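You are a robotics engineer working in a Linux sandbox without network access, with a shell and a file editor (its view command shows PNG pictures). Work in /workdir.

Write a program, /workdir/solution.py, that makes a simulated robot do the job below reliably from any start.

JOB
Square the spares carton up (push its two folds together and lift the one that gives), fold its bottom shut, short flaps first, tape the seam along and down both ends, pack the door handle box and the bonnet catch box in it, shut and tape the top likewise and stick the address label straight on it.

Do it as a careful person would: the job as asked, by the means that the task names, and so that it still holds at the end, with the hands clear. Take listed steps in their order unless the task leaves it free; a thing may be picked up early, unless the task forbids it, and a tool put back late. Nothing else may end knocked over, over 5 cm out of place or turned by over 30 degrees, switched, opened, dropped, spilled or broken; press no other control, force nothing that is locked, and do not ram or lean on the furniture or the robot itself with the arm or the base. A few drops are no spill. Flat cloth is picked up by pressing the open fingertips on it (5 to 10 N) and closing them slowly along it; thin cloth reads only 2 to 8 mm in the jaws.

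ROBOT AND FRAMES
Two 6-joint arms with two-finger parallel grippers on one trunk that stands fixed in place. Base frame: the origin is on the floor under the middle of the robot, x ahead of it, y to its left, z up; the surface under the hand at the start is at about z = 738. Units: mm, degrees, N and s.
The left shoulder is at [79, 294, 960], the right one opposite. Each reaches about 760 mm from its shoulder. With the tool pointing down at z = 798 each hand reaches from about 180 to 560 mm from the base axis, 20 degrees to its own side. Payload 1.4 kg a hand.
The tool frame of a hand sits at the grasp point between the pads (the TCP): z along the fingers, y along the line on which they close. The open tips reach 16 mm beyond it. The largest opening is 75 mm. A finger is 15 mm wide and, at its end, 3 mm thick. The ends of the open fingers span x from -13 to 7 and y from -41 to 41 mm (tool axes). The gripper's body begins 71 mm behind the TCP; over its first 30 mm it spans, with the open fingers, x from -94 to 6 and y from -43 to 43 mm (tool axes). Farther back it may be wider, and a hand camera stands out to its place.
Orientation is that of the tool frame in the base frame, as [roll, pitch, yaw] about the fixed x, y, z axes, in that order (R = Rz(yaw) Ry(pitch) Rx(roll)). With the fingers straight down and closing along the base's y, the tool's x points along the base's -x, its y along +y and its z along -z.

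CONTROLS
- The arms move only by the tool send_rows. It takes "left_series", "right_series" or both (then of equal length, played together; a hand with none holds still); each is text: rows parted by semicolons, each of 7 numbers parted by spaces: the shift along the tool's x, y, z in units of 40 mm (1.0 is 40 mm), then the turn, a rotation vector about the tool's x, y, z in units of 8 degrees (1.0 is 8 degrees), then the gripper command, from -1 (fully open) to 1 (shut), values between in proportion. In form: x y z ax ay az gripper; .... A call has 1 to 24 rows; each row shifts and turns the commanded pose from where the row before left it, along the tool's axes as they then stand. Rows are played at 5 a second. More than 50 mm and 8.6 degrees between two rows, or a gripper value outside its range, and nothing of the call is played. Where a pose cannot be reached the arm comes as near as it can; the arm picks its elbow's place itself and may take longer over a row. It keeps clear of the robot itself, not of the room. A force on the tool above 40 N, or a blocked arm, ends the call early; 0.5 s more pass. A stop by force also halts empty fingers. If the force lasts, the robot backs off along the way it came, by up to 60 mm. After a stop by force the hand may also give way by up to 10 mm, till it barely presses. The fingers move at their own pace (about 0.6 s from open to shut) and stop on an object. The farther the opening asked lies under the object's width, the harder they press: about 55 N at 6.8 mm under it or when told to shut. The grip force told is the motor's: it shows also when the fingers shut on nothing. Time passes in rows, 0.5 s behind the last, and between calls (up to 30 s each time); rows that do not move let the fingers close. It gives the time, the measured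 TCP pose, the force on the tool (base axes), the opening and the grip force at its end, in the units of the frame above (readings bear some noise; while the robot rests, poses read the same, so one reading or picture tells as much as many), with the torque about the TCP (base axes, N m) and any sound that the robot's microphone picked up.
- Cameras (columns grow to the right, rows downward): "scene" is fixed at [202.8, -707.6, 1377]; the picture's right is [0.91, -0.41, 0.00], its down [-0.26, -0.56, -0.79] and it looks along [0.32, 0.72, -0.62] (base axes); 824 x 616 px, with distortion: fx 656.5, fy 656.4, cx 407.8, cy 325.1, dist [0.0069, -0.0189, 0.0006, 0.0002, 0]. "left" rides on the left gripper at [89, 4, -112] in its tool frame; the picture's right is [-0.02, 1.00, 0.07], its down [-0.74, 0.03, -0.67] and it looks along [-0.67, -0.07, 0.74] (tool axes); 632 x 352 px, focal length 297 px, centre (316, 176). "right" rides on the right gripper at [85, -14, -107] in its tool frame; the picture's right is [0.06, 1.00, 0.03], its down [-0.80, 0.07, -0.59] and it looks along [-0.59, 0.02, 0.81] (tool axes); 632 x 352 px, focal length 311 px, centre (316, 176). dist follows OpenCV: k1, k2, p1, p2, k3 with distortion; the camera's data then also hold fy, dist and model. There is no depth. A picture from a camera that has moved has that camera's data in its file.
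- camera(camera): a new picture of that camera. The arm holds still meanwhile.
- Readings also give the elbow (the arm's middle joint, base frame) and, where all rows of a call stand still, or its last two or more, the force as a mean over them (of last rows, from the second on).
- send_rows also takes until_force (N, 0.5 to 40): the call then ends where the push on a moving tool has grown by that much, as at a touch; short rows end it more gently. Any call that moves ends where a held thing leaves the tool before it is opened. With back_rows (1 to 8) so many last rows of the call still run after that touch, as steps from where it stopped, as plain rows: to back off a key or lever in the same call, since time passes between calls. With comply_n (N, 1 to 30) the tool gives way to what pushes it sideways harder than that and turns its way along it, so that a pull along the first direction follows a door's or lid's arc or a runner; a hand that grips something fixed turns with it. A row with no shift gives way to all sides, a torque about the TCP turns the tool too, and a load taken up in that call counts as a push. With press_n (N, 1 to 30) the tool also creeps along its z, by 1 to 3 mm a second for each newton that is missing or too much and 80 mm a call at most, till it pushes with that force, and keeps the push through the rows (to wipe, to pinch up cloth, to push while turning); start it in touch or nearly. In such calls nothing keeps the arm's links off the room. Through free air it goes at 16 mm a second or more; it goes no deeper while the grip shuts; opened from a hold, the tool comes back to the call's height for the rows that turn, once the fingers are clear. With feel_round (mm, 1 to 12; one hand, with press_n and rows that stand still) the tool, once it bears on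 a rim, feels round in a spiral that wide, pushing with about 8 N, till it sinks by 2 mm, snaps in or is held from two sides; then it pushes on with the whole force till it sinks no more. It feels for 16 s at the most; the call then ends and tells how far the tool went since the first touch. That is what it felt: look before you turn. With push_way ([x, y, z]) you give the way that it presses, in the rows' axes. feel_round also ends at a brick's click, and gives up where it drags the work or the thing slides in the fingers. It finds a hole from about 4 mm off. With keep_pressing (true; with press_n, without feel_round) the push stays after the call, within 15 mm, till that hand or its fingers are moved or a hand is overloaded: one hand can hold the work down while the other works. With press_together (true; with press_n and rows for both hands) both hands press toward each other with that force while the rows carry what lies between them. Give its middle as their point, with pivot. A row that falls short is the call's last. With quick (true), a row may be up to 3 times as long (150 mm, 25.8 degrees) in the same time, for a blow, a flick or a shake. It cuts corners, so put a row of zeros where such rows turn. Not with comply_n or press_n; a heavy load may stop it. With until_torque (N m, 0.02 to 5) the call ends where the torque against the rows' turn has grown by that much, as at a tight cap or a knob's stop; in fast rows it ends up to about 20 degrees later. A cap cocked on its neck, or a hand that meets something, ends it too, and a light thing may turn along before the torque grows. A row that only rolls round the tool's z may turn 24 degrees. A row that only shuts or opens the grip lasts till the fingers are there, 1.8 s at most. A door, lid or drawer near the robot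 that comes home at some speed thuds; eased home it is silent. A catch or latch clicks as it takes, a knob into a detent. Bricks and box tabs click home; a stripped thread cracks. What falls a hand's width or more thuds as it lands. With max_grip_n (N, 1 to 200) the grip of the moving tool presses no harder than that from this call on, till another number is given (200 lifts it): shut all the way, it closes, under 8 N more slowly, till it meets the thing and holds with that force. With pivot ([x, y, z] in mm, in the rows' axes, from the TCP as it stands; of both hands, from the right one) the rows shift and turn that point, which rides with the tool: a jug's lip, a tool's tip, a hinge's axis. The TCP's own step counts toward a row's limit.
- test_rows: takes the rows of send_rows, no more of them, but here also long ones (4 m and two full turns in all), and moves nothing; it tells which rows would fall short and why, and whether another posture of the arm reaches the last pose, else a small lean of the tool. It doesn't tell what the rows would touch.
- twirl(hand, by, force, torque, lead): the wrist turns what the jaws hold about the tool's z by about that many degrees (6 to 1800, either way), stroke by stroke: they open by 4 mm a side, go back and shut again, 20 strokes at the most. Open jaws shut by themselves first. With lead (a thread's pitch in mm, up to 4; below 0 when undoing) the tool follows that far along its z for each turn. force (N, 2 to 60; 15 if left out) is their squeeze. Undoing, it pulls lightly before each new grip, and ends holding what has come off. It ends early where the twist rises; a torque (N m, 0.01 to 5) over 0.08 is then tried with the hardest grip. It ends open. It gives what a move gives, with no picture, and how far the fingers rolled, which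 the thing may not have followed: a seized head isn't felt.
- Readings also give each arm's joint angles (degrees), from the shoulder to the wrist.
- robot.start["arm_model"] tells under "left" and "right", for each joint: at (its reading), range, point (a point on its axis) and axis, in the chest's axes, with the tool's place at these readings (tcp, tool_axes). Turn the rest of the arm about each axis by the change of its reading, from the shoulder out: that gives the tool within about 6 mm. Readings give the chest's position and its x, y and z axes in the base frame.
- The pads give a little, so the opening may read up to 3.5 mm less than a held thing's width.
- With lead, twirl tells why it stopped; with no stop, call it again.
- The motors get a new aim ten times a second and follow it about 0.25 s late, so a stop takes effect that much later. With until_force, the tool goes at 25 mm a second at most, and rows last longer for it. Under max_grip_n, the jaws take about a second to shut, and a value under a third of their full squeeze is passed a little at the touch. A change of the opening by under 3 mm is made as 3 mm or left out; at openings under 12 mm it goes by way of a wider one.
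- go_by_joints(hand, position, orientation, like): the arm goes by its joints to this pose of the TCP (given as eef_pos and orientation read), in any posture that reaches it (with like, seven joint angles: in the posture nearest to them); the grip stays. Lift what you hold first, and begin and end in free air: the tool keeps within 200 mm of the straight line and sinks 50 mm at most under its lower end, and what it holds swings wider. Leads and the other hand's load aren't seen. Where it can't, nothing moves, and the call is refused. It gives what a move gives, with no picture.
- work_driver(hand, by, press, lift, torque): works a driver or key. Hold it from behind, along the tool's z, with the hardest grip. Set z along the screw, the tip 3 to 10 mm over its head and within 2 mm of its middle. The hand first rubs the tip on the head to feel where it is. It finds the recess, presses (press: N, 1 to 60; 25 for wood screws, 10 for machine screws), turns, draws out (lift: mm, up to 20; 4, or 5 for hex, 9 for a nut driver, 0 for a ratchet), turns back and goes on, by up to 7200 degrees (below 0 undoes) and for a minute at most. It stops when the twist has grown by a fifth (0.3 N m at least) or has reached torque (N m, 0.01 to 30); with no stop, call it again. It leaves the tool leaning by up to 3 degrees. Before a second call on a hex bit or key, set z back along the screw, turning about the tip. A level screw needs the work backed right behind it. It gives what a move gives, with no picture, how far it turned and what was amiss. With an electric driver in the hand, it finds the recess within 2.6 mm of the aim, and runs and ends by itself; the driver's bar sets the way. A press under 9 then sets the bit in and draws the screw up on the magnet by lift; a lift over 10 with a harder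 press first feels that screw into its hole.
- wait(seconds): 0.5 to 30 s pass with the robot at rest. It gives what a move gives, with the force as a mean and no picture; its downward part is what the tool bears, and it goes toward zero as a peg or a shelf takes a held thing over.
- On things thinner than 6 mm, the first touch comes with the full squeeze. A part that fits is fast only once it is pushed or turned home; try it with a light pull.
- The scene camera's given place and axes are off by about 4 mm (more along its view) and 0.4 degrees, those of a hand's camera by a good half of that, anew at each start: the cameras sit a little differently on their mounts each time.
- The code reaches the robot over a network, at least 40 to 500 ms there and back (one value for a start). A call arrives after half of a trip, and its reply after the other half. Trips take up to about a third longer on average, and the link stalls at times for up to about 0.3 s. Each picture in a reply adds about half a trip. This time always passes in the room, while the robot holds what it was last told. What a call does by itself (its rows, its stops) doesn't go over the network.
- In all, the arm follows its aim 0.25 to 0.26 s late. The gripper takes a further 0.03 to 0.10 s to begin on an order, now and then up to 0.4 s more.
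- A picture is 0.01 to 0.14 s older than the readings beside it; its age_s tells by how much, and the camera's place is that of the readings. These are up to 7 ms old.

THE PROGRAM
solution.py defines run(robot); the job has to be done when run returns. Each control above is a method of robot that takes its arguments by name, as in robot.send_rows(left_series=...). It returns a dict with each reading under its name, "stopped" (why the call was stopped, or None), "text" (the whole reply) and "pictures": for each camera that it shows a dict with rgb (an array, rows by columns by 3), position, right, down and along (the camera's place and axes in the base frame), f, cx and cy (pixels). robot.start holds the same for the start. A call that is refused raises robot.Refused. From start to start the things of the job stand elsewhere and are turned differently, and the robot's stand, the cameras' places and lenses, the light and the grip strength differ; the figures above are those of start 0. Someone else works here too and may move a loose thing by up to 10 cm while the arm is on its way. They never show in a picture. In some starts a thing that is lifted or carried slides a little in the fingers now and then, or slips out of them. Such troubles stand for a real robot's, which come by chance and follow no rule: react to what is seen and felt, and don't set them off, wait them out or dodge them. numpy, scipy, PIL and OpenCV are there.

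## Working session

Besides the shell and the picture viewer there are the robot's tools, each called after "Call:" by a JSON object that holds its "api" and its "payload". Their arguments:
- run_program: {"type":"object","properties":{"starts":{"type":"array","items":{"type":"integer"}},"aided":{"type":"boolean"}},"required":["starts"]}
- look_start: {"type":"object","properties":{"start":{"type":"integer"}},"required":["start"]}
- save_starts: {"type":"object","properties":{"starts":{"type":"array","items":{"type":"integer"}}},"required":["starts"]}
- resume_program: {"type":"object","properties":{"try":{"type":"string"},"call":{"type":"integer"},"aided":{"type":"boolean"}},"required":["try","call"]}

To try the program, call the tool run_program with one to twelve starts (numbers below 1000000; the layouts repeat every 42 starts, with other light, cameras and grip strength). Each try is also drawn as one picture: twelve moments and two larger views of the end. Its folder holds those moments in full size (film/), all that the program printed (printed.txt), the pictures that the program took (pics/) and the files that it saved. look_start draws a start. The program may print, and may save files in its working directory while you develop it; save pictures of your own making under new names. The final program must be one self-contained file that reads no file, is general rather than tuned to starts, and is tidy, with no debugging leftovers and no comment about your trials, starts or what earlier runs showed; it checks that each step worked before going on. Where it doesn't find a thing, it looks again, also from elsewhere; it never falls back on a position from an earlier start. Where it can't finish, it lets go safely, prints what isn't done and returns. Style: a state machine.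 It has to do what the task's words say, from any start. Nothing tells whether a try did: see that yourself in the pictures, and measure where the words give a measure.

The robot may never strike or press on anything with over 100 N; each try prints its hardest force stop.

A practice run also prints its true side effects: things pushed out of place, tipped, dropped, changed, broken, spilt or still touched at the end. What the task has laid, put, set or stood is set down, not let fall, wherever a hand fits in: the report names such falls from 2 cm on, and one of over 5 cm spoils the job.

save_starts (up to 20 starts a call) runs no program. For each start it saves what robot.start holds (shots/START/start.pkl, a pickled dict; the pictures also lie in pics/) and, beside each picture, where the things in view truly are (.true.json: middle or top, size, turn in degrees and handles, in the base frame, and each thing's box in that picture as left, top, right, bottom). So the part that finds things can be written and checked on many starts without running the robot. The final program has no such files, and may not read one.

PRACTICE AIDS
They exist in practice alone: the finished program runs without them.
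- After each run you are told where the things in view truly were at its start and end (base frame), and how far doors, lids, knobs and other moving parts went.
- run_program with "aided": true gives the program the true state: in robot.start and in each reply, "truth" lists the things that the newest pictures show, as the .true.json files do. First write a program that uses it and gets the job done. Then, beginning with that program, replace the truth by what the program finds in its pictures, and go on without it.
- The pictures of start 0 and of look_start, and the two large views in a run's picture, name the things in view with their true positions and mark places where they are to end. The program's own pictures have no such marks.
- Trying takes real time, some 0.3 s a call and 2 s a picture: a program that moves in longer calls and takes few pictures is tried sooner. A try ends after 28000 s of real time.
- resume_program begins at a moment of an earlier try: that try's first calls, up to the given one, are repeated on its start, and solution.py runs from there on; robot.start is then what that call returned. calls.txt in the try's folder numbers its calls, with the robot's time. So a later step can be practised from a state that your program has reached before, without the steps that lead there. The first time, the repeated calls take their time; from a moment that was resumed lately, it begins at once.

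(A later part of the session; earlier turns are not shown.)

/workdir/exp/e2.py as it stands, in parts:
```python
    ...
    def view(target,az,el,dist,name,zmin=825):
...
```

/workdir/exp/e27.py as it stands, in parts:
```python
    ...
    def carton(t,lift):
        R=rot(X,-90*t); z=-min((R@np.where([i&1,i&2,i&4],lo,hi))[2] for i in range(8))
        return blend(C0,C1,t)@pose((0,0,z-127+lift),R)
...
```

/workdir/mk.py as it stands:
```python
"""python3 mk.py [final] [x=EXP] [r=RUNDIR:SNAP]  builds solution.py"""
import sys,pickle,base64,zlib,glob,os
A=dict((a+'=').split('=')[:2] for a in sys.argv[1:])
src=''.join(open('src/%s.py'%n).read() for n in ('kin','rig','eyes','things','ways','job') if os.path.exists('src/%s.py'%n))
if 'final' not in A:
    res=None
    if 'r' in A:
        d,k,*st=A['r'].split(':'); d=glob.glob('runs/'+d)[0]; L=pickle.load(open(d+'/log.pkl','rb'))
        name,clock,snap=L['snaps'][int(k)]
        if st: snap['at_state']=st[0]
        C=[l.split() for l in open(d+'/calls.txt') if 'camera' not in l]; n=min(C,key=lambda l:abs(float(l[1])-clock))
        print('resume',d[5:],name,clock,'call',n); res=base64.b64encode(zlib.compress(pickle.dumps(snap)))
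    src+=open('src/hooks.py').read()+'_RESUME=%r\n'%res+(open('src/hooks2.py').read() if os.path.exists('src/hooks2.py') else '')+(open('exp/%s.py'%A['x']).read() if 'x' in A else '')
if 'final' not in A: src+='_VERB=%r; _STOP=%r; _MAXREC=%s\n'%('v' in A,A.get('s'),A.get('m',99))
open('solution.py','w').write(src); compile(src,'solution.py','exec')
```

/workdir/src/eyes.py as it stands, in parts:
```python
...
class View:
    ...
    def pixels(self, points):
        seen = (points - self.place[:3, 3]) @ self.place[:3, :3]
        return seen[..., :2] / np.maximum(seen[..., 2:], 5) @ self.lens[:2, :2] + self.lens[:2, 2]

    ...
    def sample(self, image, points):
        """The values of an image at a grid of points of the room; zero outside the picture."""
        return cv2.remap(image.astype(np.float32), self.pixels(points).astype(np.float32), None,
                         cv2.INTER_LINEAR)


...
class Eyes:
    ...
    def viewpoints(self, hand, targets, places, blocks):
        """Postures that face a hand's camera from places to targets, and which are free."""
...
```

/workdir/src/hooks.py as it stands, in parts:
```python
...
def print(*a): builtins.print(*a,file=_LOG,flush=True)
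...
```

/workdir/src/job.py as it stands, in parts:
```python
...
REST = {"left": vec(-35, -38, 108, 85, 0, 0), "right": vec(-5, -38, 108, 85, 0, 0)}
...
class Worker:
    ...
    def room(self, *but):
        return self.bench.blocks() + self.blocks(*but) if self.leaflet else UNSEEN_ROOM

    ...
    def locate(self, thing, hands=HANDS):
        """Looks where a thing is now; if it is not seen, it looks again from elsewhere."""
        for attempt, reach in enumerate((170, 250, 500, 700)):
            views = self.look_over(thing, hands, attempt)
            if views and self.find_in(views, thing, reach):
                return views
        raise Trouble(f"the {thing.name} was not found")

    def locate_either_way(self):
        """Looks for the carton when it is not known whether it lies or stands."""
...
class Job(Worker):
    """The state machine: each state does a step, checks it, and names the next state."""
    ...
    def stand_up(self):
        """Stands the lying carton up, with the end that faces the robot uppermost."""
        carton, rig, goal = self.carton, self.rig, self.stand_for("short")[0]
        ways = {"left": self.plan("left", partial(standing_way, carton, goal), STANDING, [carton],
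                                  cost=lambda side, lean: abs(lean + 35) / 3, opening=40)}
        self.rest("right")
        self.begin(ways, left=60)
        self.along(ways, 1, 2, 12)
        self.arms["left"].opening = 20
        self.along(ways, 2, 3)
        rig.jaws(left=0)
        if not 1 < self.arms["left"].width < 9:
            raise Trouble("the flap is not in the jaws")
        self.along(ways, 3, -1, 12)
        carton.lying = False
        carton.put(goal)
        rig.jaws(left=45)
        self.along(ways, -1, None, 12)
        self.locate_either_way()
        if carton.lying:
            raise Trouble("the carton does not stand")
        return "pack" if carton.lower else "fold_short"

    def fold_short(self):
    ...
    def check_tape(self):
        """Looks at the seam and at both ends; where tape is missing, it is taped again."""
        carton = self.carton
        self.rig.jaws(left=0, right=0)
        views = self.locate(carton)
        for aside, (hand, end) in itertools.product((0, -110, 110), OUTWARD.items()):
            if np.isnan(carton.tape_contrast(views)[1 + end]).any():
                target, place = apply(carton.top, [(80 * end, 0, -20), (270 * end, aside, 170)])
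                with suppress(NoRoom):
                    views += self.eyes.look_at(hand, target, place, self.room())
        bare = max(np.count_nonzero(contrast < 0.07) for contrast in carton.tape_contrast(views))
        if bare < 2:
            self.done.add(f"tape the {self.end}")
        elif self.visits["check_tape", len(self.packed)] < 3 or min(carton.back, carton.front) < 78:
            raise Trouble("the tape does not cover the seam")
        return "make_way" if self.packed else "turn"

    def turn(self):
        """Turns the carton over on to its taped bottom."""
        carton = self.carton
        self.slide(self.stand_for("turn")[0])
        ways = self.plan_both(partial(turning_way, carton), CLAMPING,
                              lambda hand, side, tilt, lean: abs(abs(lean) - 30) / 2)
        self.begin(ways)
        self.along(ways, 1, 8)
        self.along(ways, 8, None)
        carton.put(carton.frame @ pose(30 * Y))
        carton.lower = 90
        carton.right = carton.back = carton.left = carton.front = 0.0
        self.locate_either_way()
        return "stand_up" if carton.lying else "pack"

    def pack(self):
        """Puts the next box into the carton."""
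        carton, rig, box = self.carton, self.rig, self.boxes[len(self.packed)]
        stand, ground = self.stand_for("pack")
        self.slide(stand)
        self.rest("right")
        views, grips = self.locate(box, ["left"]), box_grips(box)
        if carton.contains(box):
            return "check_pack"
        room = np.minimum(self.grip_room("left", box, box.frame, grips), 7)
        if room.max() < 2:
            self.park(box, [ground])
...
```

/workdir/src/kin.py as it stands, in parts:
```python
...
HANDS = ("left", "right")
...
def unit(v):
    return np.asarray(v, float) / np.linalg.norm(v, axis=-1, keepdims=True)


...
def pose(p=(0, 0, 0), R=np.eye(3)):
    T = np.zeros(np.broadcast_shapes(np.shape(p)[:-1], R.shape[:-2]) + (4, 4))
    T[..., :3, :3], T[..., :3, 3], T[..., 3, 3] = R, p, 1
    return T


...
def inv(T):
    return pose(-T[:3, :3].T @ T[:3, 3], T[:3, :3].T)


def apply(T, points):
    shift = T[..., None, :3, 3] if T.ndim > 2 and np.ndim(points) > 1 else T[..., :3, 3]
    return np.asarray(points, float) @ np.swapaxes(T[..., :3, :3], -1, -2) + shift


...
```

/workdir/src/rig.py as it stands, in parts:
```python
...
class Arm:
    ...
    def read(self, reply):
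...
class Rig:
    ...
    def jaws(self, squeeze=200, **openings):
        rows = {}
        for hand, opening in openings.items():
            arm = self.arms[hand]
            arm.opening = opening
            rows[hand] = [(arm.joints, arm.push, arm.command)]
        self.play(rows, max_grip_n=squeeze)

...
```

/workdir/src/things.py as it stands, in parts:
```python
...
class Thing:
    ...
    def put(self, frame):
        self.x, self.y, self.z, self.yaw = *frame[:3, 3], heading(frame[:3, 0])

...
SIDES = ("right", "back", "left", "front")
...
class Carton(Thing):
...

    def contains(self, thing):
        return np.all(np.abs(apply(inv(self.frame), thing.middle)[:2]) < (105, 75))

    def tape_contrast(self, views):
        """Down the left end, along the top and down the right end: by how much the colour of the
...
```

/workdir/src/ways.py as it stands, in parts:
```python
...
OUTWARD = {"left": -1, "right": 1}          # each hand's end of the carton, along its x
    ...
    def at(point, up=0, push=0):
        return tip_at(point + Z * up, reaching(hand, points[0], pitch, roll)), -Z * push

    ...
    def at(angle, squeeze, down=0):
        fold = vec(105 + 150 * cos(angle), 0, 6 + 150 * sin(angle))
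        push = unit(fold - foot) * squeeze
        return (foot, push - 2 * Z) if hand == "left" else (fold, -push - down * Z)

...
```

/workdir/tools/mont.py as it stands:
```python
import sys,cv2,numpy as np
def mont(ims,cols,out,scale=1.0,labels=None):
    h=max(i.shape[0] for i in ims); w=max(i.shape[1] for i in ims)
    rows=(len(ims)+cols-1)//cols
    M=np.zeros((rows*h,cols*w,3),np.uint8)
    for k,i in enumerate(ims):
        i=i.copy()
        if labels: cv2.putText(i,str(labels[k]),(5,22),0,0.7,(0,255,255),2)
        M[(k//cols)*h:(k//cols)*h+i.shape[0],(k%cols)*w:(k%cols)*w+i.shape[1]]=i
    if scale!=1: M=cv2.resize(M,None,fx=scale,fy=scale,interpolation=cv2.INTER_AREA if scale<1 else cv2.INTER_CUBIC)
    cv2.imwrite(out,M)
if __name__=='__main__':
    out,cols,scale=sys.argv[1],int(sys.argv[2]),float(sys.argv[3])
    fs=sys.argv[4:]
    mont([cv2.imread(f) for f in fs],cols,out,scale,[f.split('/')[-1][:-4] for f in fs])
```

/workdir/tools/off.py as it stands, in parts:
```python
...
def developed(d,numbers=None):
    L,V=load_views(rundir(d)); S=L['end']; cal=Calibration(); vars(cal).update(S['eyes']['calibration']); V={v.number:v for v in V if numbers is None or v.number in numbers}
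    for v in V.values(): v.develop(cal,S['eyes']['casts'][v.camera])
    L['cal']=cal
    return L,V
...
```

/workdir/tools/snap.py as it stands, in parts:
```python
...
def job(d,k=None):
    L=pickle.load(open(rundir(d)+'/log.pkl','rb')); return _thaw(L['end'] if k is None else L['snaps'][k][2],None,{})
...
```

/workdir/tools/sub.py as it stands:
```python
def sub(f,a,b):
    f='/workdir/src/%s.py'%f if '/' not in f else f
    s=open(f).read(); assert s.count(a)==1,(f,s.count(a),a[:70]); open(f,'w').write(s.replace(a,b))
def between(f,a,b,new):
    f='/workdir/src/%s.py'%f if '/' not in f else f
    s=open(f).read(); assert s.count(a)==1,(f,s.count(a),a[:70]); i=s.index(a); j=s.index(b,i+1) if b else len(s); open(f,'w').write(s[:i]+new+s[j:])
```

```bash
cd /workdir && cat p.sh z.sh; cat src/eyes.py | sed -n 1,140p; grep -n "check_tape" -A4 runs/061_start0/out.txt | cut -c1-150
```

```text
d=$(ls -d runs/* | tail -1); python3 - $d "$@" <<'P'
exec(open('tools/common.py').read())
fs=sorted(glob.glob(sys.argv[1]+'/pics/*.png'),key=lambda f:int(os.path.basename(f).split('_')[0]))
fs=[f for f in fs if not os.path.basename(f).startswith('000')]
sel=eval('fs['+(sys.argv[2] if len(sys.argv)>2 else ':')+']')
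ims=[cv2.imread(f) for f in sel]
ims=[cv2.resize(i,(471,352),interpolation=cv2.INTER_AREA) if i.shape[0]>400 else i for i in ims]
mont(ims,int(sys.argv[3]) if len(sys.argv)>3 else 3,'v/a.png',float(sys.argv[4]) if len(sys.argv)>4 else 1,[os.path.basename(f)[:-4] for f in sel])
P
# sh z.sh x y z half [slice] [cols] [scale]: crops of the last run's pictures round a point
d=$(ls -d runs/* | tail -1); python3 - $d "$@" <<'P'
exec(open('tools/common.py').read())
a=sys.argv; fs=[f for f in sorted(glob.glob(a[1]+'/pics/*.png'),key=lambda f:int(os.path.basename(f).split('_')[0])) if not os.path.basename(f).startswith('000')]
fs=eval('fs['+(a[6] if len(a)>6 else ':')+']'); p=vec(*map(float,a[2:5])); ims=[]
for f in fs:
    P=loadpic(f); c=np.nan_to_num(proj(P,p)); r=float(a[5])*P['f']/np.linalg.norm(p-P['position']); k=200/r
    ims.append(cv2.warpAffine(P['rgb'][:,:,::-1].copy(),np.array([[k,0,200-k*c[0]],[0,k,180-k*c[1]]]),(400,360),flags=cv2.INTER_CUBIC))
mont(ims,int(a[7]) if len(a)>7 else 4,'v/a.png',float(a[8]) if len(a)>8 else 1,[os.path.basename(f)[:-4] for f in fs])
P


# ---------------------------------------------------------------- cameras

CAMERAS = HANDS + ("scene",)
FINGER_OUTLINE = np.array([(9, -3, 20), (9, 6, 20), (-14, -3, 19), (-14, 6, 19), (9, 28, -52),
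                           (9, 28, -66), (9, -3, -66), (-60, -3, -33), (-94, -3, -42)], float)
PALM_OUTLINE = np.array([(8, y, z) for y in (-66, 66) for z in (-56, -90)], float)
TRUNK_OUTLINES = [np.mgrid[-110:170:8j, -440:440:23j, 825:865:2j].reshape(3, -1).T,
                  np.mgrid[-100:10:2j, -50:50:2j, 865:1700:20j].reshape(3, -1).T]


def small_move(values):
    return pose(values[:3], from_rotvec(values[3:]))


def paint(image, corners, value=1):
    """Fills the convex hull of some pixel positions."""
    hull = cv2.convexHull(np.rint(np.clip(corners, -4000, 4000) * 16).astype(np.int32))
    cv2.fillConvexPoly(image, hull, value, cv2.LINE_8, 4)


class View:
    """A picture without distortion, and how the arms were read when it was taken."""

    def __init__(self, camera, picture, arms):
        self.camera, self.rgb = camera, np.ascontiguousarray(picture["rgb"], np.uint8)
        self.lens = np.array([[picture["f"], 0, picture["cx"] - 0.5],
                              [0, picture.get("fy", picture["f"]), picture["cy"] - 0.5], [0, 0, 1]])
        if "dist" in picture:
            self.rgb = cv2.undistort(self.rgb, self.lens, np.array(picture["dist"], float))
        self.given = pose(picture["position"], axes(picture["along"], picture["right"]))
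        self.place = self.given
        if camera in arms:
            self.given = inv(arms[camera].reading) @ self.given
        self.joints = {hand: arm.read_joints for hand, arm in arms.items()}
        self.widths = {hand: arm.width for hand, arm in arms.items()}
        self.held = {hand: arm.held for hand, arm in arms.items()}

    def depths(self, points):
        return (points - self.place[:3, 3]) @ self.place[:3, 2]

    def pixels(self, points):
        seen = (points - self.place[:3, 3]) @ self.place[:3, :3]
        return seen[..., :2] / np.maximum(seen[..., 2:], 5) @ self.lens[:2, :2] + self.lens[:2, 2]

    def robot_mask(self, offsets):
        """Where the robot's own parts may cover the picture."""
        mask = np.zeros(self.rgb.shape[:2], np.uint8)
        for points in TRUNK_OUTLINES:
            ahead = points[self.depths(points) > 20]
            if len(ahead):
                paint(mask, self.pixels(ahead))
        for hand in HANDS:
            q = self.joints[hand] + offsets[hand]
            if hand == self.camera:
                tool = link_frames(hand, q)[-1]
                finger = FINGER_OUTLINE + Y * self.widths[hand] / 2
                for outline in (finger, finger * (1, -1, 1), PALM_OUTLINE):
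                    paint(mask, self.pixels(apply(tool, outline)))
                continue
            centres, radii = arm_balls(hand, q, self.widths[hand], self.held[hand])
            for centre, radius in [*zip(centres, radii), (BASE[hand], 60)]:
                depth = self.depths(centre)
                if depth > 2 * radius:
                    size = (1.2 * radius + 5) * self.lens[0, 0] / depth
                    cv2.circle(mask, self.pixels(centre).astype(int).tolist(), int(size), 1, -1)
        return mask > 0

    def tints(self):
        """Brightness, and the logarithms of red over green and of green over blue."""
        rgb = cv2.GaussianBlur(self.rgb.astype(np.float32), (0, 0), 0.7) + 8
        return rgb.mean(2), -np.diff(np.log(rgb))

    def develop(self, calibration, cast):
        """Places the picture in the room and rates each pixel, from -100 to 100, by colours."""
        self.place = calibration.place_of(self)
        self.free = ~self.robot_mask(calibration.offsets) & self.rgb.any(2)
        bright, tints = self.tints()
        red, yellow = np.moveaxis(tints - cast, -1, 0)
        lit = np.clip((bright - 22) / 12, 0, 1)
        shade = np.log(bright + 10)
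        total, share = [cv2.blur(np.float32(image * self.free), (41, 41)) for image in (shade, 1)]
        dark = (total / np.maximum(share, 1e-3) - shade) / 0.2
        redness = lit * (red - 0.8 * np.maximum(yellow, 0)) / 0.1 - 2.4
        brown, blue = lit * (0.5 * red + 0.87 * yellow), lit * (-0.8 * red - 0.6 * yellow)
        amounts = {"card": np.minimum(brown / 0.065 - 2, -redness),
                   "tape": np.minimum(brown / 0.08 - 6.5, -redness),
                   "red": redness, "blue": blue / 0.1 - 2.2, "bluish": blue / 0.04 - 3.5,
                   "ink": lit * np.minimum(yellow - 0.1, 0.15 * yellow - red) / 0.04,
                   "dark": dark, "pale": -dark, "any": 0}
        amounts |= {"some " + name: np.maximum(amounts[name], -0.25)
                    for name in ("red", "blue", "tape")}
        amounts |= {"no card": -amounts["card"], "no tape": np.minimum(-amounts["tape"], 0)}
        self.shows = {name: np.int8(100 * np.clip(amount, -1, 1) * self.free)
                      for name, amount in amounts.items()}
        self.slopes = np.dstack(np.gradient(shade)[::-1]) * self.free[..., None]

    def without(self, things):
        """A copy of the picture in which some things are blanked out."""
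        mask, view = np.zeros(self.free.shape, np.uint8), copy.copy(self)
        for thing in things:
            for corners, _ in thing.parts():
                corners = apply(thing.frame, corners)
                if self.depths(corners).min() > 10:
                    paint(mask, self.pixels(corners))
        view.free = self.free & (cv2.dilate(mask, np.ones((5, 5))) == 0)
        view.shows = {name: amount * view.free for name, amount in self.shows.items()}
        return view

    def sample(self, image, points):
        """The values of an image at a grid of points of the room; zero outside the picture."""
        return cv2.remap(image.astype(np.float32), self.pixels(points).astype(np.float32), None,
                         cv2.INTER_LINEAR)


def colour_cast(views):
    """The tint that a camera gives to grey."""
    tints = np.vstack([tints[(bright > 80) & (bright < 235)][::7]
                       for bright, tints in map(View.tints, views)])
    cast = np.zeros(2, np.float32)
    for radius in (0.3, 0.15, 0.08):
        cast = np.median(tints[np.linalg.norm(tints - cast, axis=1) < radius], 0)
    return cast


def features_of(view):
    """Directions (camera axes) and descriptors of the marked spots in a picture."""
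    free = ~view.robot_mask({hand: 0 for hand in HANDS})
    spots, marks = cv2.SIFT_create(1200, contrastThreshold=0.015).detectAndCompute(
        cv2.cvtColor(view.rgb, cv2.COLOR_RGB2GRAY), free.astype(np.uint8))
    if len(spots) < 10:
        return np.zeros((0, 3)), np.zeros((0, 128))
    rays = np.array([(*np.subtract(s.pt, 0.25), 1) for s in spots]) @ np.linalg.inv(view.lens).T
    return (rays / np.linalg.norm(rays, axis=1, keepdims=True),
            np.sqrt(marks / marks.sum(1, keepdims=True)))


def shared_spots(features):
    """Every sighting of a spot that several pictures show: spot, picture and direction."""
63:14 check_tape t1136 cpu108
64-  see carton #102 (410 -100 -41) err [-3  1  0] -0.4 skew 88/88 rblf 102/91 84/90 93/90 87/90 0.92
65-  tape #108 [17. nan nan nan nan] top min 75 nan 0 [70. nan nan nan nan]
66-15 turn t1180 cpu110
67-  see carton #111 (399 -84 -55) err [-3  2  0] -1.1 skew 88/88 rblf 102/91 84/90 96/90 87/90 0.92
--
120:24 check_tape t1928 cpu173
121-  see carton #156 (412 -98 -42) err [-5  1  3] -0.9 skew 92/92 rblf 96/90 81/90 105/90 84/90 0.90
122-  tape #162 [17. 20. 21. 23. nan] top min 79 nan 0 [41. 23. nan nan nan]
123-25 make_way t1976 cpu175
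124-  see addres #163 (603 161 -81) err [-4 -2  0] 0.1  0.72
```

```bash
cd /workdir && cat tools/off.py | sed -n 1,60p | cut -c1-220; cat > /tmp/a.py <<'E'
exec(open('/workdir/tools/snap.py').read())
J=job('061_start0',15)
L,V=developed('061_start0',list(range(100,109)))
ims=[]
for k in range(103,109):
    v=V[k]; im=v.rgb[:,:,::-1].copy(); im[~v.free]//=2
    for s in (-1,1):
        for z in (-10,-26,-42):
            for y in (-52,0,52):
                cv2.circle(im,v.pixels(apply(J.carton.top,(109*s,y,z))).astype(int).tolist(),2,(0,0,255),-1)
    ims.append(im)
cv2.imwrite('/workdir/v/a.png',cv2.resize(np.vstack([np.hstack(ims[i:i+2]) for i in (0,2,4)]),None,fx=.75,fy=.75))
E
python3 /tmp/a.py
```

```text
"""offline: load a run's views with the real program's classes"""
import sys,pickle,json,glob,os,time
sys.path.insert(0,'/workdir/tools')
from mont import mont
for _n in ('kin','rig','eyes','things'):
    if os.path.exists('/workdir/src/%s.py'%_n): exec(compile(open('/workdir/src/%s.py'%_n).read(),'/workdir/src/%s.py'%_n,'exec'))
np.set_printoptions(precision=1,suppress=True,linewidth=170)
def rundir(p): return sorted(glob.glob('/workdir/runs/'+p+'*' if not p[-1:]=='$' else '/workdir/runs/'+p[:-1]))[0]
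class _A: pass
def load_views(d):
    L=pickle.load(open(d+'/log.pkl','rb'))
    fs=[f for f in sorted(glob.glob(d+'/pics/*.png'),key=lambda f:int(os.path.basename(f).split('_')[0])) if not os.path.basename(f).startswith('000')]
    V=[]; fs=fs[len(fs)-sum(c[0]=='camera' for c in L['calls']):]
    for v in L['views']:
        if v['number']==0: continue
        f=fs[v['number']-1]; P=json.load(open(f[:-4]+'.json')); P['rgb']=cv2.imread(f)[:,:,::-1]
        arms={}
        for h in HANDS:
            a=arms[h]=_A(); a.read_joints=q=v['joints'][h]; a.width=v['widths'][h]; a.held=v.get('held',{}).get(h,()); a.reading=link_frames(h,q)[-1]
            if int(os.path.basename(d)[:3])<49:
                q=q+droop(h,q); q[0]=np.clip(V[-1].joints[h][0] if V else 0,q[0]-.08,q[0]+.08); a.read_joints=q
        w=View(v['camera'],P,arms); w.place=v['place']; w.given=v['given'] if int(os.path.basename(d)[:3])>=49 else w.given; w.file=f; w.number=v['number']; V.append(w)
    cams=[c for c in L['calls'] if c[0]=='camera']
    for w in V: w.truth={t['name']:t for t in cams[w.number-1][2].get('truth') or []}
    return L,V
def calibrated(d):
    L,V=load_views(d); c=d+'/cal.pkl'
    if not os.path.exists(c):
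        cal,spots,n=Calibration.fitted(V,[features_of(v) for v in V]); pickle.dump((vars(cal),spots,n),open(c,'wb'))
    v,spots,n=pickle.load(open(c,'rb')); cal=Calibration(); vars(cal).update(v)
    T={}
    casts={c:colour_cast([w for w in V if w.camera==c]) for c in CAMERAS}
    for w in V: w.develop(cal,casts[w.camera]); T.update(w.truth)
    return cal,spots,V,T
def draw(v,things,half=None,n=240):
    im=v.rgb[:,:,::-1].copy(); k=1; o=np.zeros(2)
    if half:
        m=things[0].middle; k=n/2/(half*v.lens[0,0]/max(v.depths(m),50)); o=n/2-k*v.pixels(m); im=cv2.warpAffine(im,np.array([[k,0,o[0]],[0,k,o[1]]]),(n,n),flags=cv2.INTER_CUBIC)
    for t in things:
        for c,_ in t.parts():
            c=apply(t.frame,c)
            if v.depths(c).min()>10: cv2.polylines(im,[cv2.convexHull(((v.pixels(c)*k+o)*16).astype(np.int32))],True,(0,255,0),1,cv2.LINE_AA,4)
    return im
def developed(d,numbers=None):
    L,V=load_views(rundir(d)); S=L['end']; cal=Calibration(); vars(cal).update(S['eyes']['calibration']); V={v.number:v for v in V if numbers is None or v.number in numbers}
    for v in V.values(): v.develop(cal,S['eyes']['casts'][v.camera])
    L['cal']=cal
    return L,V
def thing(v):
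    t=object.__new__(globals()[v['__c']]); vars(t).update({a:b for a,b in v.items() if a[:2]!='__'}); return t
def row(ims,f='/workdir/v/a.png'):
    H=max(i.shape[0] for i in ims); cv2.imwrite(f,np.hstack([np.pad(i,((0,H-i.shape[0]),(0,4),(0,0))) for i in ims]))
```

View /workdir/v/a.png

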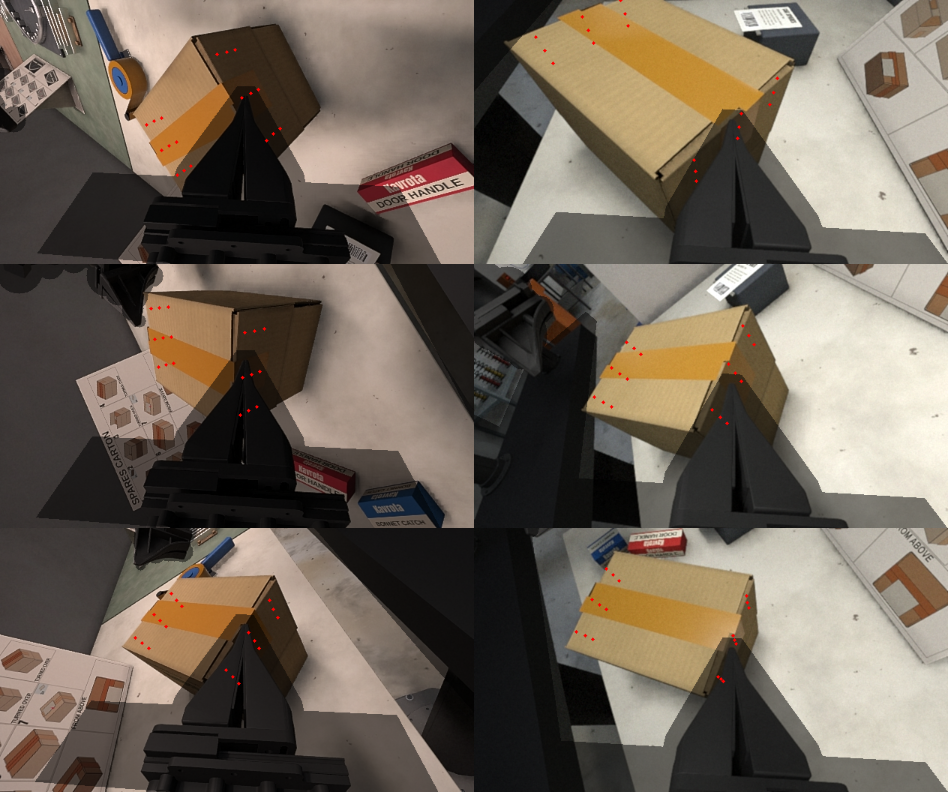

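```bash
cd /workdir && sed -n 222,275p src/eyes.py
```

```text
    def __init__(self, rig):
        self.rig, self.calibration = rig, Calibration()
        self.mounts = {hand: View(hand, rig.robot.start["pictures"][hand], rig.arms).given
                       for hand in HANDS}
        self.casts, self.random = dict.fromkeys(CAMERAS, 0), np.random.default_rng(0)

    def look(self, *cameras):
        self.rig.wait(0.5)
        views = [View(camera, self.rig.robot.camera(camera=camera)["pictures"][camera], self.rig.arms)
                 for camera in cameras]
        for view in views:
            view.develop(self.calibration, self.casts[view.camera])
        return views

    def calibrate(self, views, features):
        """Sets cameras and arms right from pictures, and gives the places of their spots."""
        self.calibration, spots, agreeing = Calibration.fitted(views, features)
        for camera in CAMERAS:
            self.casts[camera] = colour_cast([view for view in views if view.camera == camera])
        for view in views:
            view.develop(self.calibration, self.casts[view.camera])
        for hand, arm in self.rig.arms.items():
            arm.joints = arm.joints + self.calibration.offsets[hand] - arm.offsets
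            arm.offsets = self.calibration.offsets[hand]
        for hand in HANDS:
            if sum(count > 20 for view, count in zip(views, agreeing) if view.camera == hand) < 10:
                raise Trouble(f"the pictures of the {hand} camera do not agree")
        return spots

    def viewpoints(self, hand, targets, places, blocks):
        """Postures that face a hand's camera from places to targets, and which are free."""
        arm, other = self.rig.arms[hand], self.rig.arms[other_hand(hand)]
        sights = targets - places
        rolls = rot(Z, self.random.uniform(-120, 120, len(places)))
        turns = axes(sights, np.cross(sights, Z)) @ rolls @ rot(X, -6)
        q, margin = arm.solve(pose(places, turns) @ inv(self.mounts[hand]))
        free = (margin > 8) & (-np.sign(BASE[hand][1]) * q[:, 0] < 72)
        free[free] = self.rig.clearance(hand, q[free], blocks, arm.width, arm.held,
                                        other.balls()) > 15
        if not free.any():
            raise NoRoom(f"the {hand} camera cannot be turned there")
        return q[free], places[free]

    def look_at(self, hand, target, place, blocks, across=NO_PUSH):
        """A picture of a target from about a place, if it can be with a direction across it."""
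        scatter = self.random.normal(size=(4000, 3)) * self.random.uniform(10, 180, (4000, 1))
        q, places = self.viewpoints(hand, target, place + scatter, blocks)
        effort = np.linalg.norm(q - self.rig.arms[hand].joints, axis=1)
        aligned = np.abs(link_frames(hand, q)[-1][:, :3, 1] @ across)
        best = np.argmin(np.linalg.norm(places - place, axis=1) + 0.3 * effort - 120 * aligned)
        self.rig.travel(hand, link_frames(hand, q[best])[-1], blocks)
        return self.look(hand)
```

```bash
cd /workdir && cat > /tmp/a.py <<'E'
exec(open('/workdir/tools/snap.py').read())
for snap in (15,25):
  J=job('061_start0',snap); c=J.carton
  J.eyes.random=np.random.default_rng(0)
  for h in HANDS: J.arms[h].width=75; J.arms[h].joints=REST[h]
  for hand,end in OUTWARD.items():
    for pl in ((270,0,170),(300,-120,120),(260,-200,120),(300,120,120)):
        target,place=apply(c.top,[(109*end,0,-25),(pl[0]*end,*pl[1:])])
        e=J.eyes; sc=e.random.normal(size=(4000,3))*e.random.uniform(10,180,(4000,1))
        q,places=e.viewpoints(hand,target,place+sc,J.room())
        b=np.argmin(np.linalg.norm(places-place,axis=1)+.3*np.linalg.norm(q-J.arms[hand].joints,axis=1))
        p=apply(inv(c.top),places[b]); print(hand,pl,p.round(),'cos %.2f'%(unit(p-(109*end,0,-25))[0]*end))
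E
python3 /tmp/a.py
```

```text
left (270, 0, 170) [-277.   -1.  167.] cos 0.66
left (300, -120, 120) [-299. -121.  123.] cos 0.71
left (260, -200, 120) [-263. -138.  137.] cos 0.59
left (300, 120, 120) [-297.  118.  114.] cos 0.72
right (270, 0, 170) [237. -74. 125.] cos 0.61
right (300, -120, 120) [ 275. -102.  111.] cos 0.70
right (260, -200, 120) [ 266. -203.  146.] cos 0.51
right (300, 120, 120) [163. -75. 235.] cos 0.19
left (270, 0, 170) [-277.   -1.  167.] cos 0.66
left (300, -120, 120) [-295. -109.  129.] cos 0.70
left (260, -200, 120) [-264. -138.  137.] cos 0.59
left (300, 120, 120) [-297.  118.  114.] cos 0.72
right (270, 0, 170) [233. -16. 155.] cos 0.57
right (300, -120, 120) [ 289. -130.  134.] cos 0.66
right (260, -200, 120) [ 259. -177.  165.] cos 0.50
right (300, 120, 120) [186. -14. 184.] cos 0.35
```

```bash
cd /workdir && cat > /tmp/a.py <<'E'
exec(open('/workdir/tools/snap.py').read())
J=job('061_start0',16); c=J.carton
L,V=developed('061_start0',list(range(109,115)))
b=copy.copy(c); b.lower=0
print(b.tape_contrast([V[k] for k in (112,113,114)])[1].round(2)*100)
for k in (112,113,114): print(V[k].sample(V[k].shows['tape'],apply(b.top,[[(x,0,0) for x in range(-80,81,20)]])))
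b.put(J.bench.at(399,-84,-55))
print(b.tape_contrast([V[k] for k in (109,110,111)])[1].round(2)*100)
for k in (109,110,111): print(V[k].sample(V[k].shows['tape'],apply(b.top,[[(x,0,0) for x in range(-80,81,20)]])))
E
python3 /tmp/a.py
```

```text
[10. 32. 16.  4. 14. 62. 28. 66. 33. 69. 96. 64. 71. 22. 44. 62. 42. 15. 25.  5.  4.  6.  4. 10. 12.]
[[   0.     0.     0.  -100.  -100.  -100.  -100.  -100.   -46.9]]
[[-100.  -100.   -95.3 -100.  -100.     0.     0.     0.     0. ]]
[[-100.  -100.  -100.   -96.3 -100.  -100.  -100.  -100.  -100. ]]
[142.  83.  77.  69.  46.  46.  49.  45.  43.  45.  44.  46.  46.  47.  26.  30.  71.  67.  68.  67.  62.  62.  65.  67.  67.]
[[-100.  -100.     0.     0.     0.    67.2  100.   100.   100. ]]
[[100. 100. 100. 100. 100.   0.   0.   0.   0.]]
[[  0.   0.   0.   0.   0.   0. 100. 100. 100.]]
```

```bash
cd /workdir && python3 - <<'E'
exec(open('/workdir/tools/sub.py').read())
sub('job','''        self.rig.jaws(left=0, right=0)
        views = self.locate(carton)
        for aside, (hand, end) in itertools.product((0, -110, 110), OUTWARD.items()):
            if np.isnan(carton.tape_contrast(views)[1 + end]).any():
                target, place = apply(carton.top, [(80 * end, 0, -20), (270 * end, aside, 170)])
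''','''        self.rig.jaws(left=75, right=75)
        views = self.locate(carton)
        for aside, (hand, end) in itertools.product((-100, -40, -160), OUTWARD.items()):
            if np.isnan(carton.tape_contrast(views)[1 + end]).any():
                target, place = apply(carton.top, [(109 * end, 0, -40), (295 * end, aside, 115)])
''')
sub('job','''        carton.put(carton.frame @ pose(30 * Y))
        carton.lower = 90
        carton.right = carton.back = carton.left = carton.front = 0.0
        self.locate_either_way()
        return "stand_up" if carton.lying else "pack"
''','''        carton.put(carton.frame @ pose(30 * Y))
        return "check_turn"

    def check_turn(self):
        """Looks which way up the carton has come down."""
        carton = self.carton
        seam = apply(carton.frame, [[(x, 0, 181) for x in range(-80, 81, 10)]])
        carton.set_flaps(upper=0.0, lower=90)
        views = self.locate_either_way()
        if carton.lying:
            return "stand_up"
        if sum(view.sample(view.shows["tape"], seam).sum() for view in views) < 0:
            return "pack"
        carton.set_flaps(upper=90.0, lower=0)
        self.locate(carton)
        return "turn"
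''')
sub('things','''    def contains(self, thing):''','''    def set_flaps(self, upper, lower):
        vars(self).update(dict.fromkeys(SIDES, upper), lower=lower)

    def contains(self, thing):''')
sub('job','''        self.locate_either_way()
        if self.carton.lying:
            return "lay_out" if self.carton.skew < 20 else "square" if self.carton.skew < 72 else "stand_up"
        if self.failed in ("stand_up", "turn") and self.carton.lower:
''','''        if self.failed in ("turn", "check_turn"):
            return "check_turn"
        self.locate_either_way()
        if self.carton.lying:
            return "lay_out" if self.carton.skew < 20 else "square" if self.carton.skew < 72 else "stand_up"
        if self.failed == "stand_up" and self.carton.lower:
''')
E
cat tools/mock2.py; python3 tools/mock.py 0 ; python3 mk.py m=4
```

```text
HeldGun.sight=lambda *a:True
Worker.locate_either_way=lambda s:s.locate(s.carton)
Carton.tape_contrast=lambda s,v:[vec(1 if len(v)>3 else np.nan),vec(1),vec(1 if len(v)>4 else np.nan)]
Label.fit=lambda *a:0; Label.likeness=lambda *a:1
_rep=Mock.reply
def _r2(s):
    r=_rep(s); a=s.job.arms['left']
    if r['left_width']==0 and abs(a.aim[2,1])>.7 and np.linalg.norm(a.aim[:3,3]-s.job.feeder.middle)<230: r['left_width']=.3
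    return r
Mock.reply=_r2
0 FAIL check_turn 11 AttributeError("'str' object has no attribute 'sample'") check_turn:675 <genexpr>:675
```

```bash
cd /workdir && cat >> tools/mock2.py <<'E'
def _ct(s): s.carton.set_flaps(0.0,90); s.locate(s.carton); return 'pack'
Job.check_turn=_ct
E
python3 tools/mock.py 0 ; python3 mk.py m=4
```

```text
0 ok None t1143 calls 534 pics 97 cpu 30 lay_outs 1
```

Call:
{"api": "run_program", "payload": {"starts": [3,5,12,1], "aided": true}}

```text
start 3: the program ran to its end; ended at 641 s after 349 calls; force stops 0; side effects: none; picture: runs/062_start3/film.png
truly, at the start (base frame, mm): spares carton middle [381.0, -39.0, 739.0], turned -112.0 degrees; door handle box middle [287.0, 253.0, 756.0], turned 96.0 degrees; spares carton inside top [340.0, -22.0, 816.0], turned -112.0 degrees; bonnet catch box middle [206.0, 245.0, 757.0], turned 88.0 degrees; address label middle [490.0, 152.0, 812.0], turned -86.0 degrees; spares carton front bottom flap middle [299.0, -6.0, 739.0], turned to 0.0 degrees (shut 90.0, open 0.0); spares carton left bottom flap middle [313.0, 21.0, 745.0], turned to 0.0 degrees (shut 90.0, open 0.0); spares carton back bottom flap middle [243.0, -145.0, 748.0], turned to 0.0 degrees (shut 90.0, open 0.0); spares carton left wall middle [392.0, -11.0, 745.0], turned to 2.0 degrees (shut 90.0, open 0.0); spares carton right bottom flap middle [236.0, -175.0, 742.0], turned to -0.0 degrees (shut 90.0, open 0.0); spares carton back wall middle [326.0, -178.0, 748.0], turned to 178.0 degrees (shut 90.0, open 0.0); label feeder middle [516.0, 154.0, 775.0], turned -86.0 degrees; spares carton right wall middle [314.0, -206.0, 742.0], turned to 2.0 degrees (shut 90.0, open 0.0); spares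 carton left top flap middle [471.0, -42.0, 745.0], turned to 0.0 degrees (shut 90.0, open 0.0); spares carton front top flap middle [464.0, -72.0, 739.0], turned to 0.0 degrees (shut 90.0, open 0.0); spares carton back top flap middle [408.0, -211.0, 748.0], turned to 0.0 degrees (shut 90.0, open 0.0)
truly, at the end (base frame, mm): spares carton middle [393.0, -100.0, 864.0], turned -45.0 degrees; door handle box middle [287.0, 253.0, 756.0], turned 96.0 degrees; spares carton inside top [447.0, -45.0, 908.0], turned -45.0 degrees; bonnet catch box middle [206.0, 245.0, 757.0], turned 88.0 degrees; address label middle [490.0, 152.0, 812.0], turned -86.0 degrees; spares carton front bottom flap middle [394.0, -99.0, 953.0], turned to 1.3 degrees (shut 90.0, open 0.0); spares carton left bottom flap middle [387.0, 9.0, 949.0], turned to 2.1 degrees (shut 90.0, open 0.0); spares carton back bottom flap middle [533.0, -29.0, 952.0], turned to -4.4 degrees (shut 90.0, open 0.0); spares carton right bottom flap middle [537.0, -141.0, 949.0], turned to 0.0 degrees (shut 90.0, open 0.0); spares carton left wall middle [387.0, 10.0, 864.0], turned to 70.9 degrees (shut 90.0, open 0.0); spares carton back wall middle [530.0, -31.0, 864.0], turned to 109.1 degrees (shut 90.0, open 0.0); spares carton right wall middle [537.0, -141.0, 864.0], turned to 70.9 degrees (shut 90.0, open 0.0); spares carton left top flap middle [387.0, 10.0, 779.0], turned to 0.8 degrees (shut 90.0, open 0.0); spares carton front top flap middle [393.0, -100.0, 775.0], turned to 0.4 degrees (shut 90.0, open 0.0); spares carton right top flap middle [537.0, -141.0, 779.0], turned to -0.0 degrees (shut 90.0, open 0.0); spares carton back top flap middle [530.0, -32.0, 775.0], turned to 0.6 degrees (shut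 90.0, open 0.0)
truly, parts that move: spares carton front bottom flap turns from 90 (shut) to 0 (open) degrees: 0 at the start, -1.4 to 1.5 on the way, 1.3 at the end; spares carton left bottom flap turns from 90 (shut) to 0 (open) degrees: 0 at the start, 0 to 2.2 on the way, 2.1 at the end; spares carton back bottom flap turns from 90 (shut) to 0 (open) degrees: 0 at the start, -18.7 to 2.2 on the way, -4.4 at the end; spares carton left wall turns from 90 (shut) to 0 (open) degrees: 2 at the start, 2 to 135 on the way, 70.9 at the end; spares carton right bottom flap turns from 90 (shut) to 0 (open) degrees: -0 at the start, -0 to -0 on the way, 0 at the end; spares carton back wall turns from 90 (shut) to 0 (open) degrees: 178 at the start, 45 to 178 on the way, 109.1 at the end; spares carton right wall turns from 90 (shut) to 0 (open) degrees: 2 at the start, 2 to 135 on the way, 70.9 at the end; spares carton left top flap turns from 90 (shut) to 0 (open) degrees: 0 at the start, 0 to 10.8 on the way, 0.8 at the end

start 5: the program ran to its end; ended at 708 s after 403 calls; force stops 0; side effects: none; picture: runs/062_start5/film.png
truly, at the start (base frame, mm): spares carton middle [501.0, -174.0, 742.0], turned -65.0 degrees; door handle box middle [384.0, 77.0, 757.0], turned 174.0 degrees; spares carton inside top [461.0, -192.0, 819.0], turned -65.0 degrees; bonnet catch box middle [334.0, 220.0, 758.0], turned 84.0 degrees; address label middle [542.0, 123.0, 816.0], turned -60.0 degrees; spares carton left bottom flap middle [412.0, -181.0, 749.0], turned to 0.0 degrees (shut 90.0, open 0.0); spares carton front bottom flap middle [421.0, -210.0, 742.0], turned to 0.0 degrees (shut 90.0, open 0.0); spares carton left wall middle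 [489.0, -146.0, 749.0], turned to 2.0 degrees (shut 90.0, open 0.0); spares carton back bottom flap middle [483.0, -347.0, 751.0], turned to 0.0 degrees (shut 90.0, open 0.0); spares carton right bottom flap middle [499.0, -373.0, 745.0], turned to -0.0 degrees (shut 90.0, open 0.0); spares carton back wall middle [564.0, -310.0, 751.0], turned to 178.0 degrees (shut 90.0, open 0.0); spares carton left top flap middle [566.0, -111.0, 749.0], turned to 0.0 degrees (shut 90.0, open 0.0); spares carton front top flap middle [582.0, -137.0, 742.0], turned to 0.0 degrees (shut 90.0, open 0.0); label feeder middle [565.0, 136.0, 778.0], turned -60.0 degrees; spares carton back top flap middle [645.0, -273.0, 751.0], turned to 0.0 degrees (shut 90.0, open 0.0); blue tape gun middle [560.0, -498.0, 769.0], turned 24.0 degrees
truly, at the end (base frame, mm): spares carton middle [392.0, -94.0, 867.0], turned -35.0 degrees; door handle box middle [434.0, 222.0, 757.0], turned 180.0 degrees; spares carton inside top [435.0, -31.0, 912.0], turned -35.0 degrees; bonnet catch box middle [334.0, 220.0, 758.0], turned 84.0 degrees; spares carton front bottom flap middle [392.0, -94.0, 956.0], turned to 0.5 degrees (shut 90.0, open 0.0); spares carton left bottom flap middle [367.0, 11.0, 952.0], turned to 1.4 degrees (shut 90.0, open 0.0); spares carton back bottom flap middle [518.0, -2.0, 956.0], turned to -3.8 degrees (shut 90.0, open 0.0); spares carton right bottom flap middle [541.0, -109.0, 952.0], turned to 1.2 degrees (shut 90.0, open 0.0); spares carton left wall middle [367.0, 12.0, 867.0], turned to 69.8 degrees (shut 90.0, open 0.0); spares carton back wall middle [516.0, -4.0, 867.0], turned to 110.2 degrees (shut 90.0, open 0.0); spares carton right wall middle [542.0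, -110.0, 867.0], turned to 69.8 degrees (shut 90.0, open 0.0); spares carton left top flap middle [367.0, 12.0, 782.0], turned to -0.0 degrees (shut 90.0, open 0.0); spares carton front top flap middle [392.0, -94.0, 778.0], turned to 0.6 degrees (shut 90.0, open 0.0); spares carton back top flap middle [516.0, -4.0, 778.0], turned to 0.7 degrees (shut 90.0, open 0.0); spares carton right top flap middle [542.0, -110.0, 782.0], turned to 0.0 degrees (shut 90.0, open 0.0); label feeder middle [565.0, 136.0, 778.0], turned -60.0 degrees
truly, parts that move: spares carton left bottom flap turns from 90 (shut) to 0 (open) degrees: 0 at the start, 0 to 1.5 on the way, 1.4 at the end; spares carton front bottom flap turns from 90 (shut) to 0 (open) degrees: 0 at the start, -0.7 to 0.5 on the way, 0.5 at the end; spares carton left wall turns from 90 (shut) to 0 (open) degrees: 2 at the start, 2 to 135 on the way, 69.8 at the end; spares carton back bottom flap turns from 90 (shut) to 0 (open) degrees: 0 at the start, -18.5 to 0.5 on the way, -3.8 at the end; spares carton right bottom flap turns from 90 (shut) to 0 (open) degrees: -0 at the start, -0.1 to 1.2 on the way, 1.2 at the end; spares carton back wall turns from 90 (shut) to 0 (open) degrees: 178 at the start, 45 to 178 on the way, 110.2 at the end; spares carton left top flap turns from 90 (shut) to 0 (open) degrees: 0 at the start, 0 to 0 on the way, -0 at the end; spares carton front top flap turns from 90 (shut) to 0 (open) degrees: 0 at the start, 0 to 2.8 on the way, 0.6 at the end

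start 12: the program ran to its end; ended at 1022 s after 591 calls; force stops 0; side effects: none; picture: runs/062_start12/film.png
truly, at the start (base frame, mm): spares carton middle [335.0, -171.0, 744.0], turned -123.0 degrees; door handle box middle [697.0, 36.0, 762.0], turned -107.0 degrees; spares carton inside top [298.0, -147.0, 821.0], turned -123.0 degrees; bonnet catch box middle [459.0, 1.0, 763.0], turned 107.0 degrees; address label middle [679.0, -119.0, 818.0], turned -146.0 degrees; spares carton left wall middle [352.0, -146.0, 751.0], turned to 2.0 degrees (shut 90.0, open 0.0); spares carton left top flap middle [423.0, -193.0, 751.0], turned to 0.0 degrees (shut 90.0, open 0.0); spares carton front top flap middle [410.0, -220.0, 744.0], turned to 0.0 degrees (shut 90.0, open 0.0); spares carton back wall middle [253.0, -296.0, 753.0], turned to 178.0 degrees (shut 90.0, open 0.0); spares carton left bottom flap middle [281.0, -99.0, 751.0], turned to 0.0 degrees (shut 90.0, open 0.0); spares carton front bottom flap middle [261.0, -122.0, 744.0], turned to 0.0 degrees (shut 90.0, open 0.0); spares carton back top flap middle [327.0, -345.0, 753.0], turned to 0.0 degrees (shut 90.0, open 0.0); spares carton back bottom flap middle [179.0, -247.0, 753.0], turned to 0.0 degrees (shut 90.0, open 0.0); spares carton right top flap middle [307.0, -368.0, 747.0], turned to -0.0 degrees (shut 90.0, open 0.0); blue tape gun middle [188.0, -523.0, 771.0], turned -12.0 degrees; label feeder middle [693.0, -141.0, 780.0], turned -146.0 degrees
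truly, at the end (base frame, mm): spares carton middle [446.0, 1.0, 795.0], turned -50.0 degrees; door handle box middle [697.0, 36.0, 762.0], turned -107.0 degrees; bonnet catch box middle [503.0, 79.0, 763.0], turned 119.0 degrees; address label middle [679.0, -119.0, 818.0], turned -146.0 degrees; spares carton front top flap middle [445.0, 0.0, 884.0], turned to 1.1 degrees (shut 90.0, open 0.0); spares carton right top flap middle [459.0, -133.0, 880.0], turned to -0.1 degrees (shut 90.0, open 0.0); spares carton left top flap middle [321.0, 30.0, 880.0], turned to 1.2 degrees (shut 90.0, open 0.0); spares carton right wall middle [458.0, -133.0, 795.0], turned to 87.5 degrees (shut 90.0, open 0.0); spares carton front bottom flap middle [417.0, -24.0, 744.0], turned to 90.2 degrees (shut 90.0, open 0.0); label feeder middle [693.0, -141.0, 780.0], turned -146.0 degrees; spares carton back top flap middle [333.0, -103.0, 884.0], turned to 0.3 degrees (shut 90.0, open 0.0); spares carton right bottom flap middle [433.0, -105.0, 748.0], turned to 89.9 degrees (shut 90.0, open 0.0); spares carton left wall middle [320.0, 30.0, 795.0], turned to 87.5 degrees (shut 90.0, open 0.0); spares carton left bottom flap middle [346.0, 2.0, 748.0], turned to 89.9 degrees (shut 90.0, open 0.0); spares carton back wall middle [333.0, -103.0, 795.0], turned to 92.5 degrees (shut 90.0, open 0.0); blue tape gun middle [203.0, -523.0, 771.0], turned -10.0 degrees
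truly, parts that move: spares carton left wall turns from 90 (shut) to 0 (open) degrees: 2 at the start, 2 to 135 on the way, 87.5 at the end; spares carton left top flap turns from 90 (shut) to 0 (open) degrees: 0 at the start, 0 to 4 on the way, 1.2 at the end; spares carton front top flap turns from 90 (shut) to 0 (open) degrees: 0 at the start, -1.5 to 10.2 on the way, 1.1 at the end; spares carton back wall turns from 90 (shut) to 0 (open) degrees: 178 at the start, 45 to 178 on the way, 92.5 at the end; spares carton left bottom flap turns from 90 (shut) to 0 (open) degrees: 0 at the start, 0 to 148.7 on the way, 89.9 at the end; spares carton front bottom flap turns from 90 (shut) to 0 (open) degrees: 0 at the start, -15.1 to 90.4 on the way, 90.2 at the end; spares carton back top flap turns from 90 (shut) to 0 (open) degrees: 0 at the start, -2.7 to 8.3 on the way, 0.3 at the end; spares carton back bottom flap turns from 90 (shut) to 0 (open) degrees: 0 at the start, -15.9 to 90.3 on the way, 90.2 at the end

start 1: the program ran to its end; ended at 1112 s after 619 calls; force stops 0; side effects: none; picture: runs/062_start1/film.png
truly, at the start (base frame, mm): spares carton middle [415.0, -253.0, 740.0], turned -87.0 degrees; door handle box middle [530.0, -107.0, 757.0], turned -27.0 degrees; spares carton inside top [370.0, -255.0, 817.0], turned -87.0 degrees; bonnet catch box middle [306.0, -69.0, 758.0], turned 122.0 degrees; address label middle [583.0, 36.0, 813.0], turned -76.0 degrees; spares carton left bottom flap middle [328.0, -227.0, 746.0], turned to 0.0 degrees (shut 90.0, open 0.0); spares carton front bottom flap middle [326.0, -258.0, 740.0], turned to 0.0 degrees (shut 90.0, open 0.0); spares carton left wall middle [413.0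, -223.0, 746.0], turned to 2.0 degrees (shut 90.0, open 0.0); spares carton back bottom flap middle [335.0, -407.0, 749.0], turned to 0.0 degrees (shut 90.0, open 0.0); spares carton back wall middle [423.0, -402.0, 749.0], turned to 178.0 degrees (shut 90.0, open 0.0); spares carton left top flap middle [498.0, -218.0, 746.0], turned to 0.0 degrees (shut 90.0, open 0.0); spares carton front top flap middle [503.0, -248.0, 740.0], turned to 0.0 degrees (shut 90.0, open 0.0); spares carton back top flap middle [512.0, -397.0, 749.0], turned to 0.0 degrees (shut 90.0, open 0.0)
truly, at the end (base frame, mm): spares carton middle [455.0, 15.0, 790.0], turned -50.0 degrees; door handle box middle [530.0, 143.0, 757.0], turned 21.0 degrees; bonnet catch box middle [312.0, 138.0, 758.0], turned 121.0 degrees; address label middle [583.0, 36.0, 813.0], turned -76.0 degrees; spares carton front top flap middle [454.0, 15.0, 879.0], turned to 1.0 degrees (shut 90.0, open 0.0); spares carton left top flap middle [329.0, 44.0, 875.0], turned to 0.0 degrees (shut 90.0, open 0.0); spares carton left wall middle [329.0, 44.0, 790.0], turned to 87.5 degrees (shut 90.0, open 0.0); spares carton left bottom flap middle [355.0, 16.0, 744.0], turned to 90.0 degrees (shut 90.0, open 0.0); label feeder middle [608.0, 42.0, 776.0], turned -76.0 degrees; spares carton back top flap middle [342.0, -89.0, 879.0], turned to 0.6 degrees (shut 90.0, open 0.0); spares carton right top flap middle [468.0, -118.0, 875.0], turned to -0.6 degrees (shut 90.0, open 0.0); spares carton back wall middle [342.0, -89.0, 790.0], turned to 92.5 degrees (shut 90.0, open 0.0); spares carton back bottom flap middle [371.0, -64.0, 740.0], turned to 90.3 degrees (shut 90.0, open 0.0); spares carton right wall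 middle [467.0, -118.0, 790.0], turned to 87.5 degrees (shut 90.0, open 0.0); spares carton right bottom flap middle [441.0, -90.0, 744.0], turned to 90.0 degrees (shut 90.0, open 0.0)
truly, parts that move: spares carton left bottom flap turns from 90 (shut) to 0 (open) degrees: 0 at the start, 0 to 148.9 on the way, 90 at the end; spares carton front bottom flap turns from 90 (shut) to 0 (open) degrees: 0 at the start, -12.4 to 90.4 on the way, 90.3 at the end; spares carton left wall turns from 90 (shut) to 0 (open) degrees: 2 at the start, 2 to 135 on the way, 87.5 at the end; spares carton back bottom flap turns from 90 (shut) to 0 (open) degrees: 0 at the start, -16.3 to 90.3 on the way, 90.3 at the end; spares carton back wall turns from 90 (shut) to 0 (open) degrees: 178 at the start, 45 to 178 on the way, 92.5 at the end; spares carton left top flap turns from 90 (shut) to 0 (open) degrees: 0 at the start, 0 to 0 on the way, 0 at the end; spares carton front top flap turns from 90 (shut) to 0 (open) degrees: 0 at the start, -0.5 to 6.1 on the way, 1 at the end; spares carton back top flap turns from 90 (shut) to 0 (open) degrees: 0 at the start, -3.2 to 7.1 on the way, 0.6 at the end
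```

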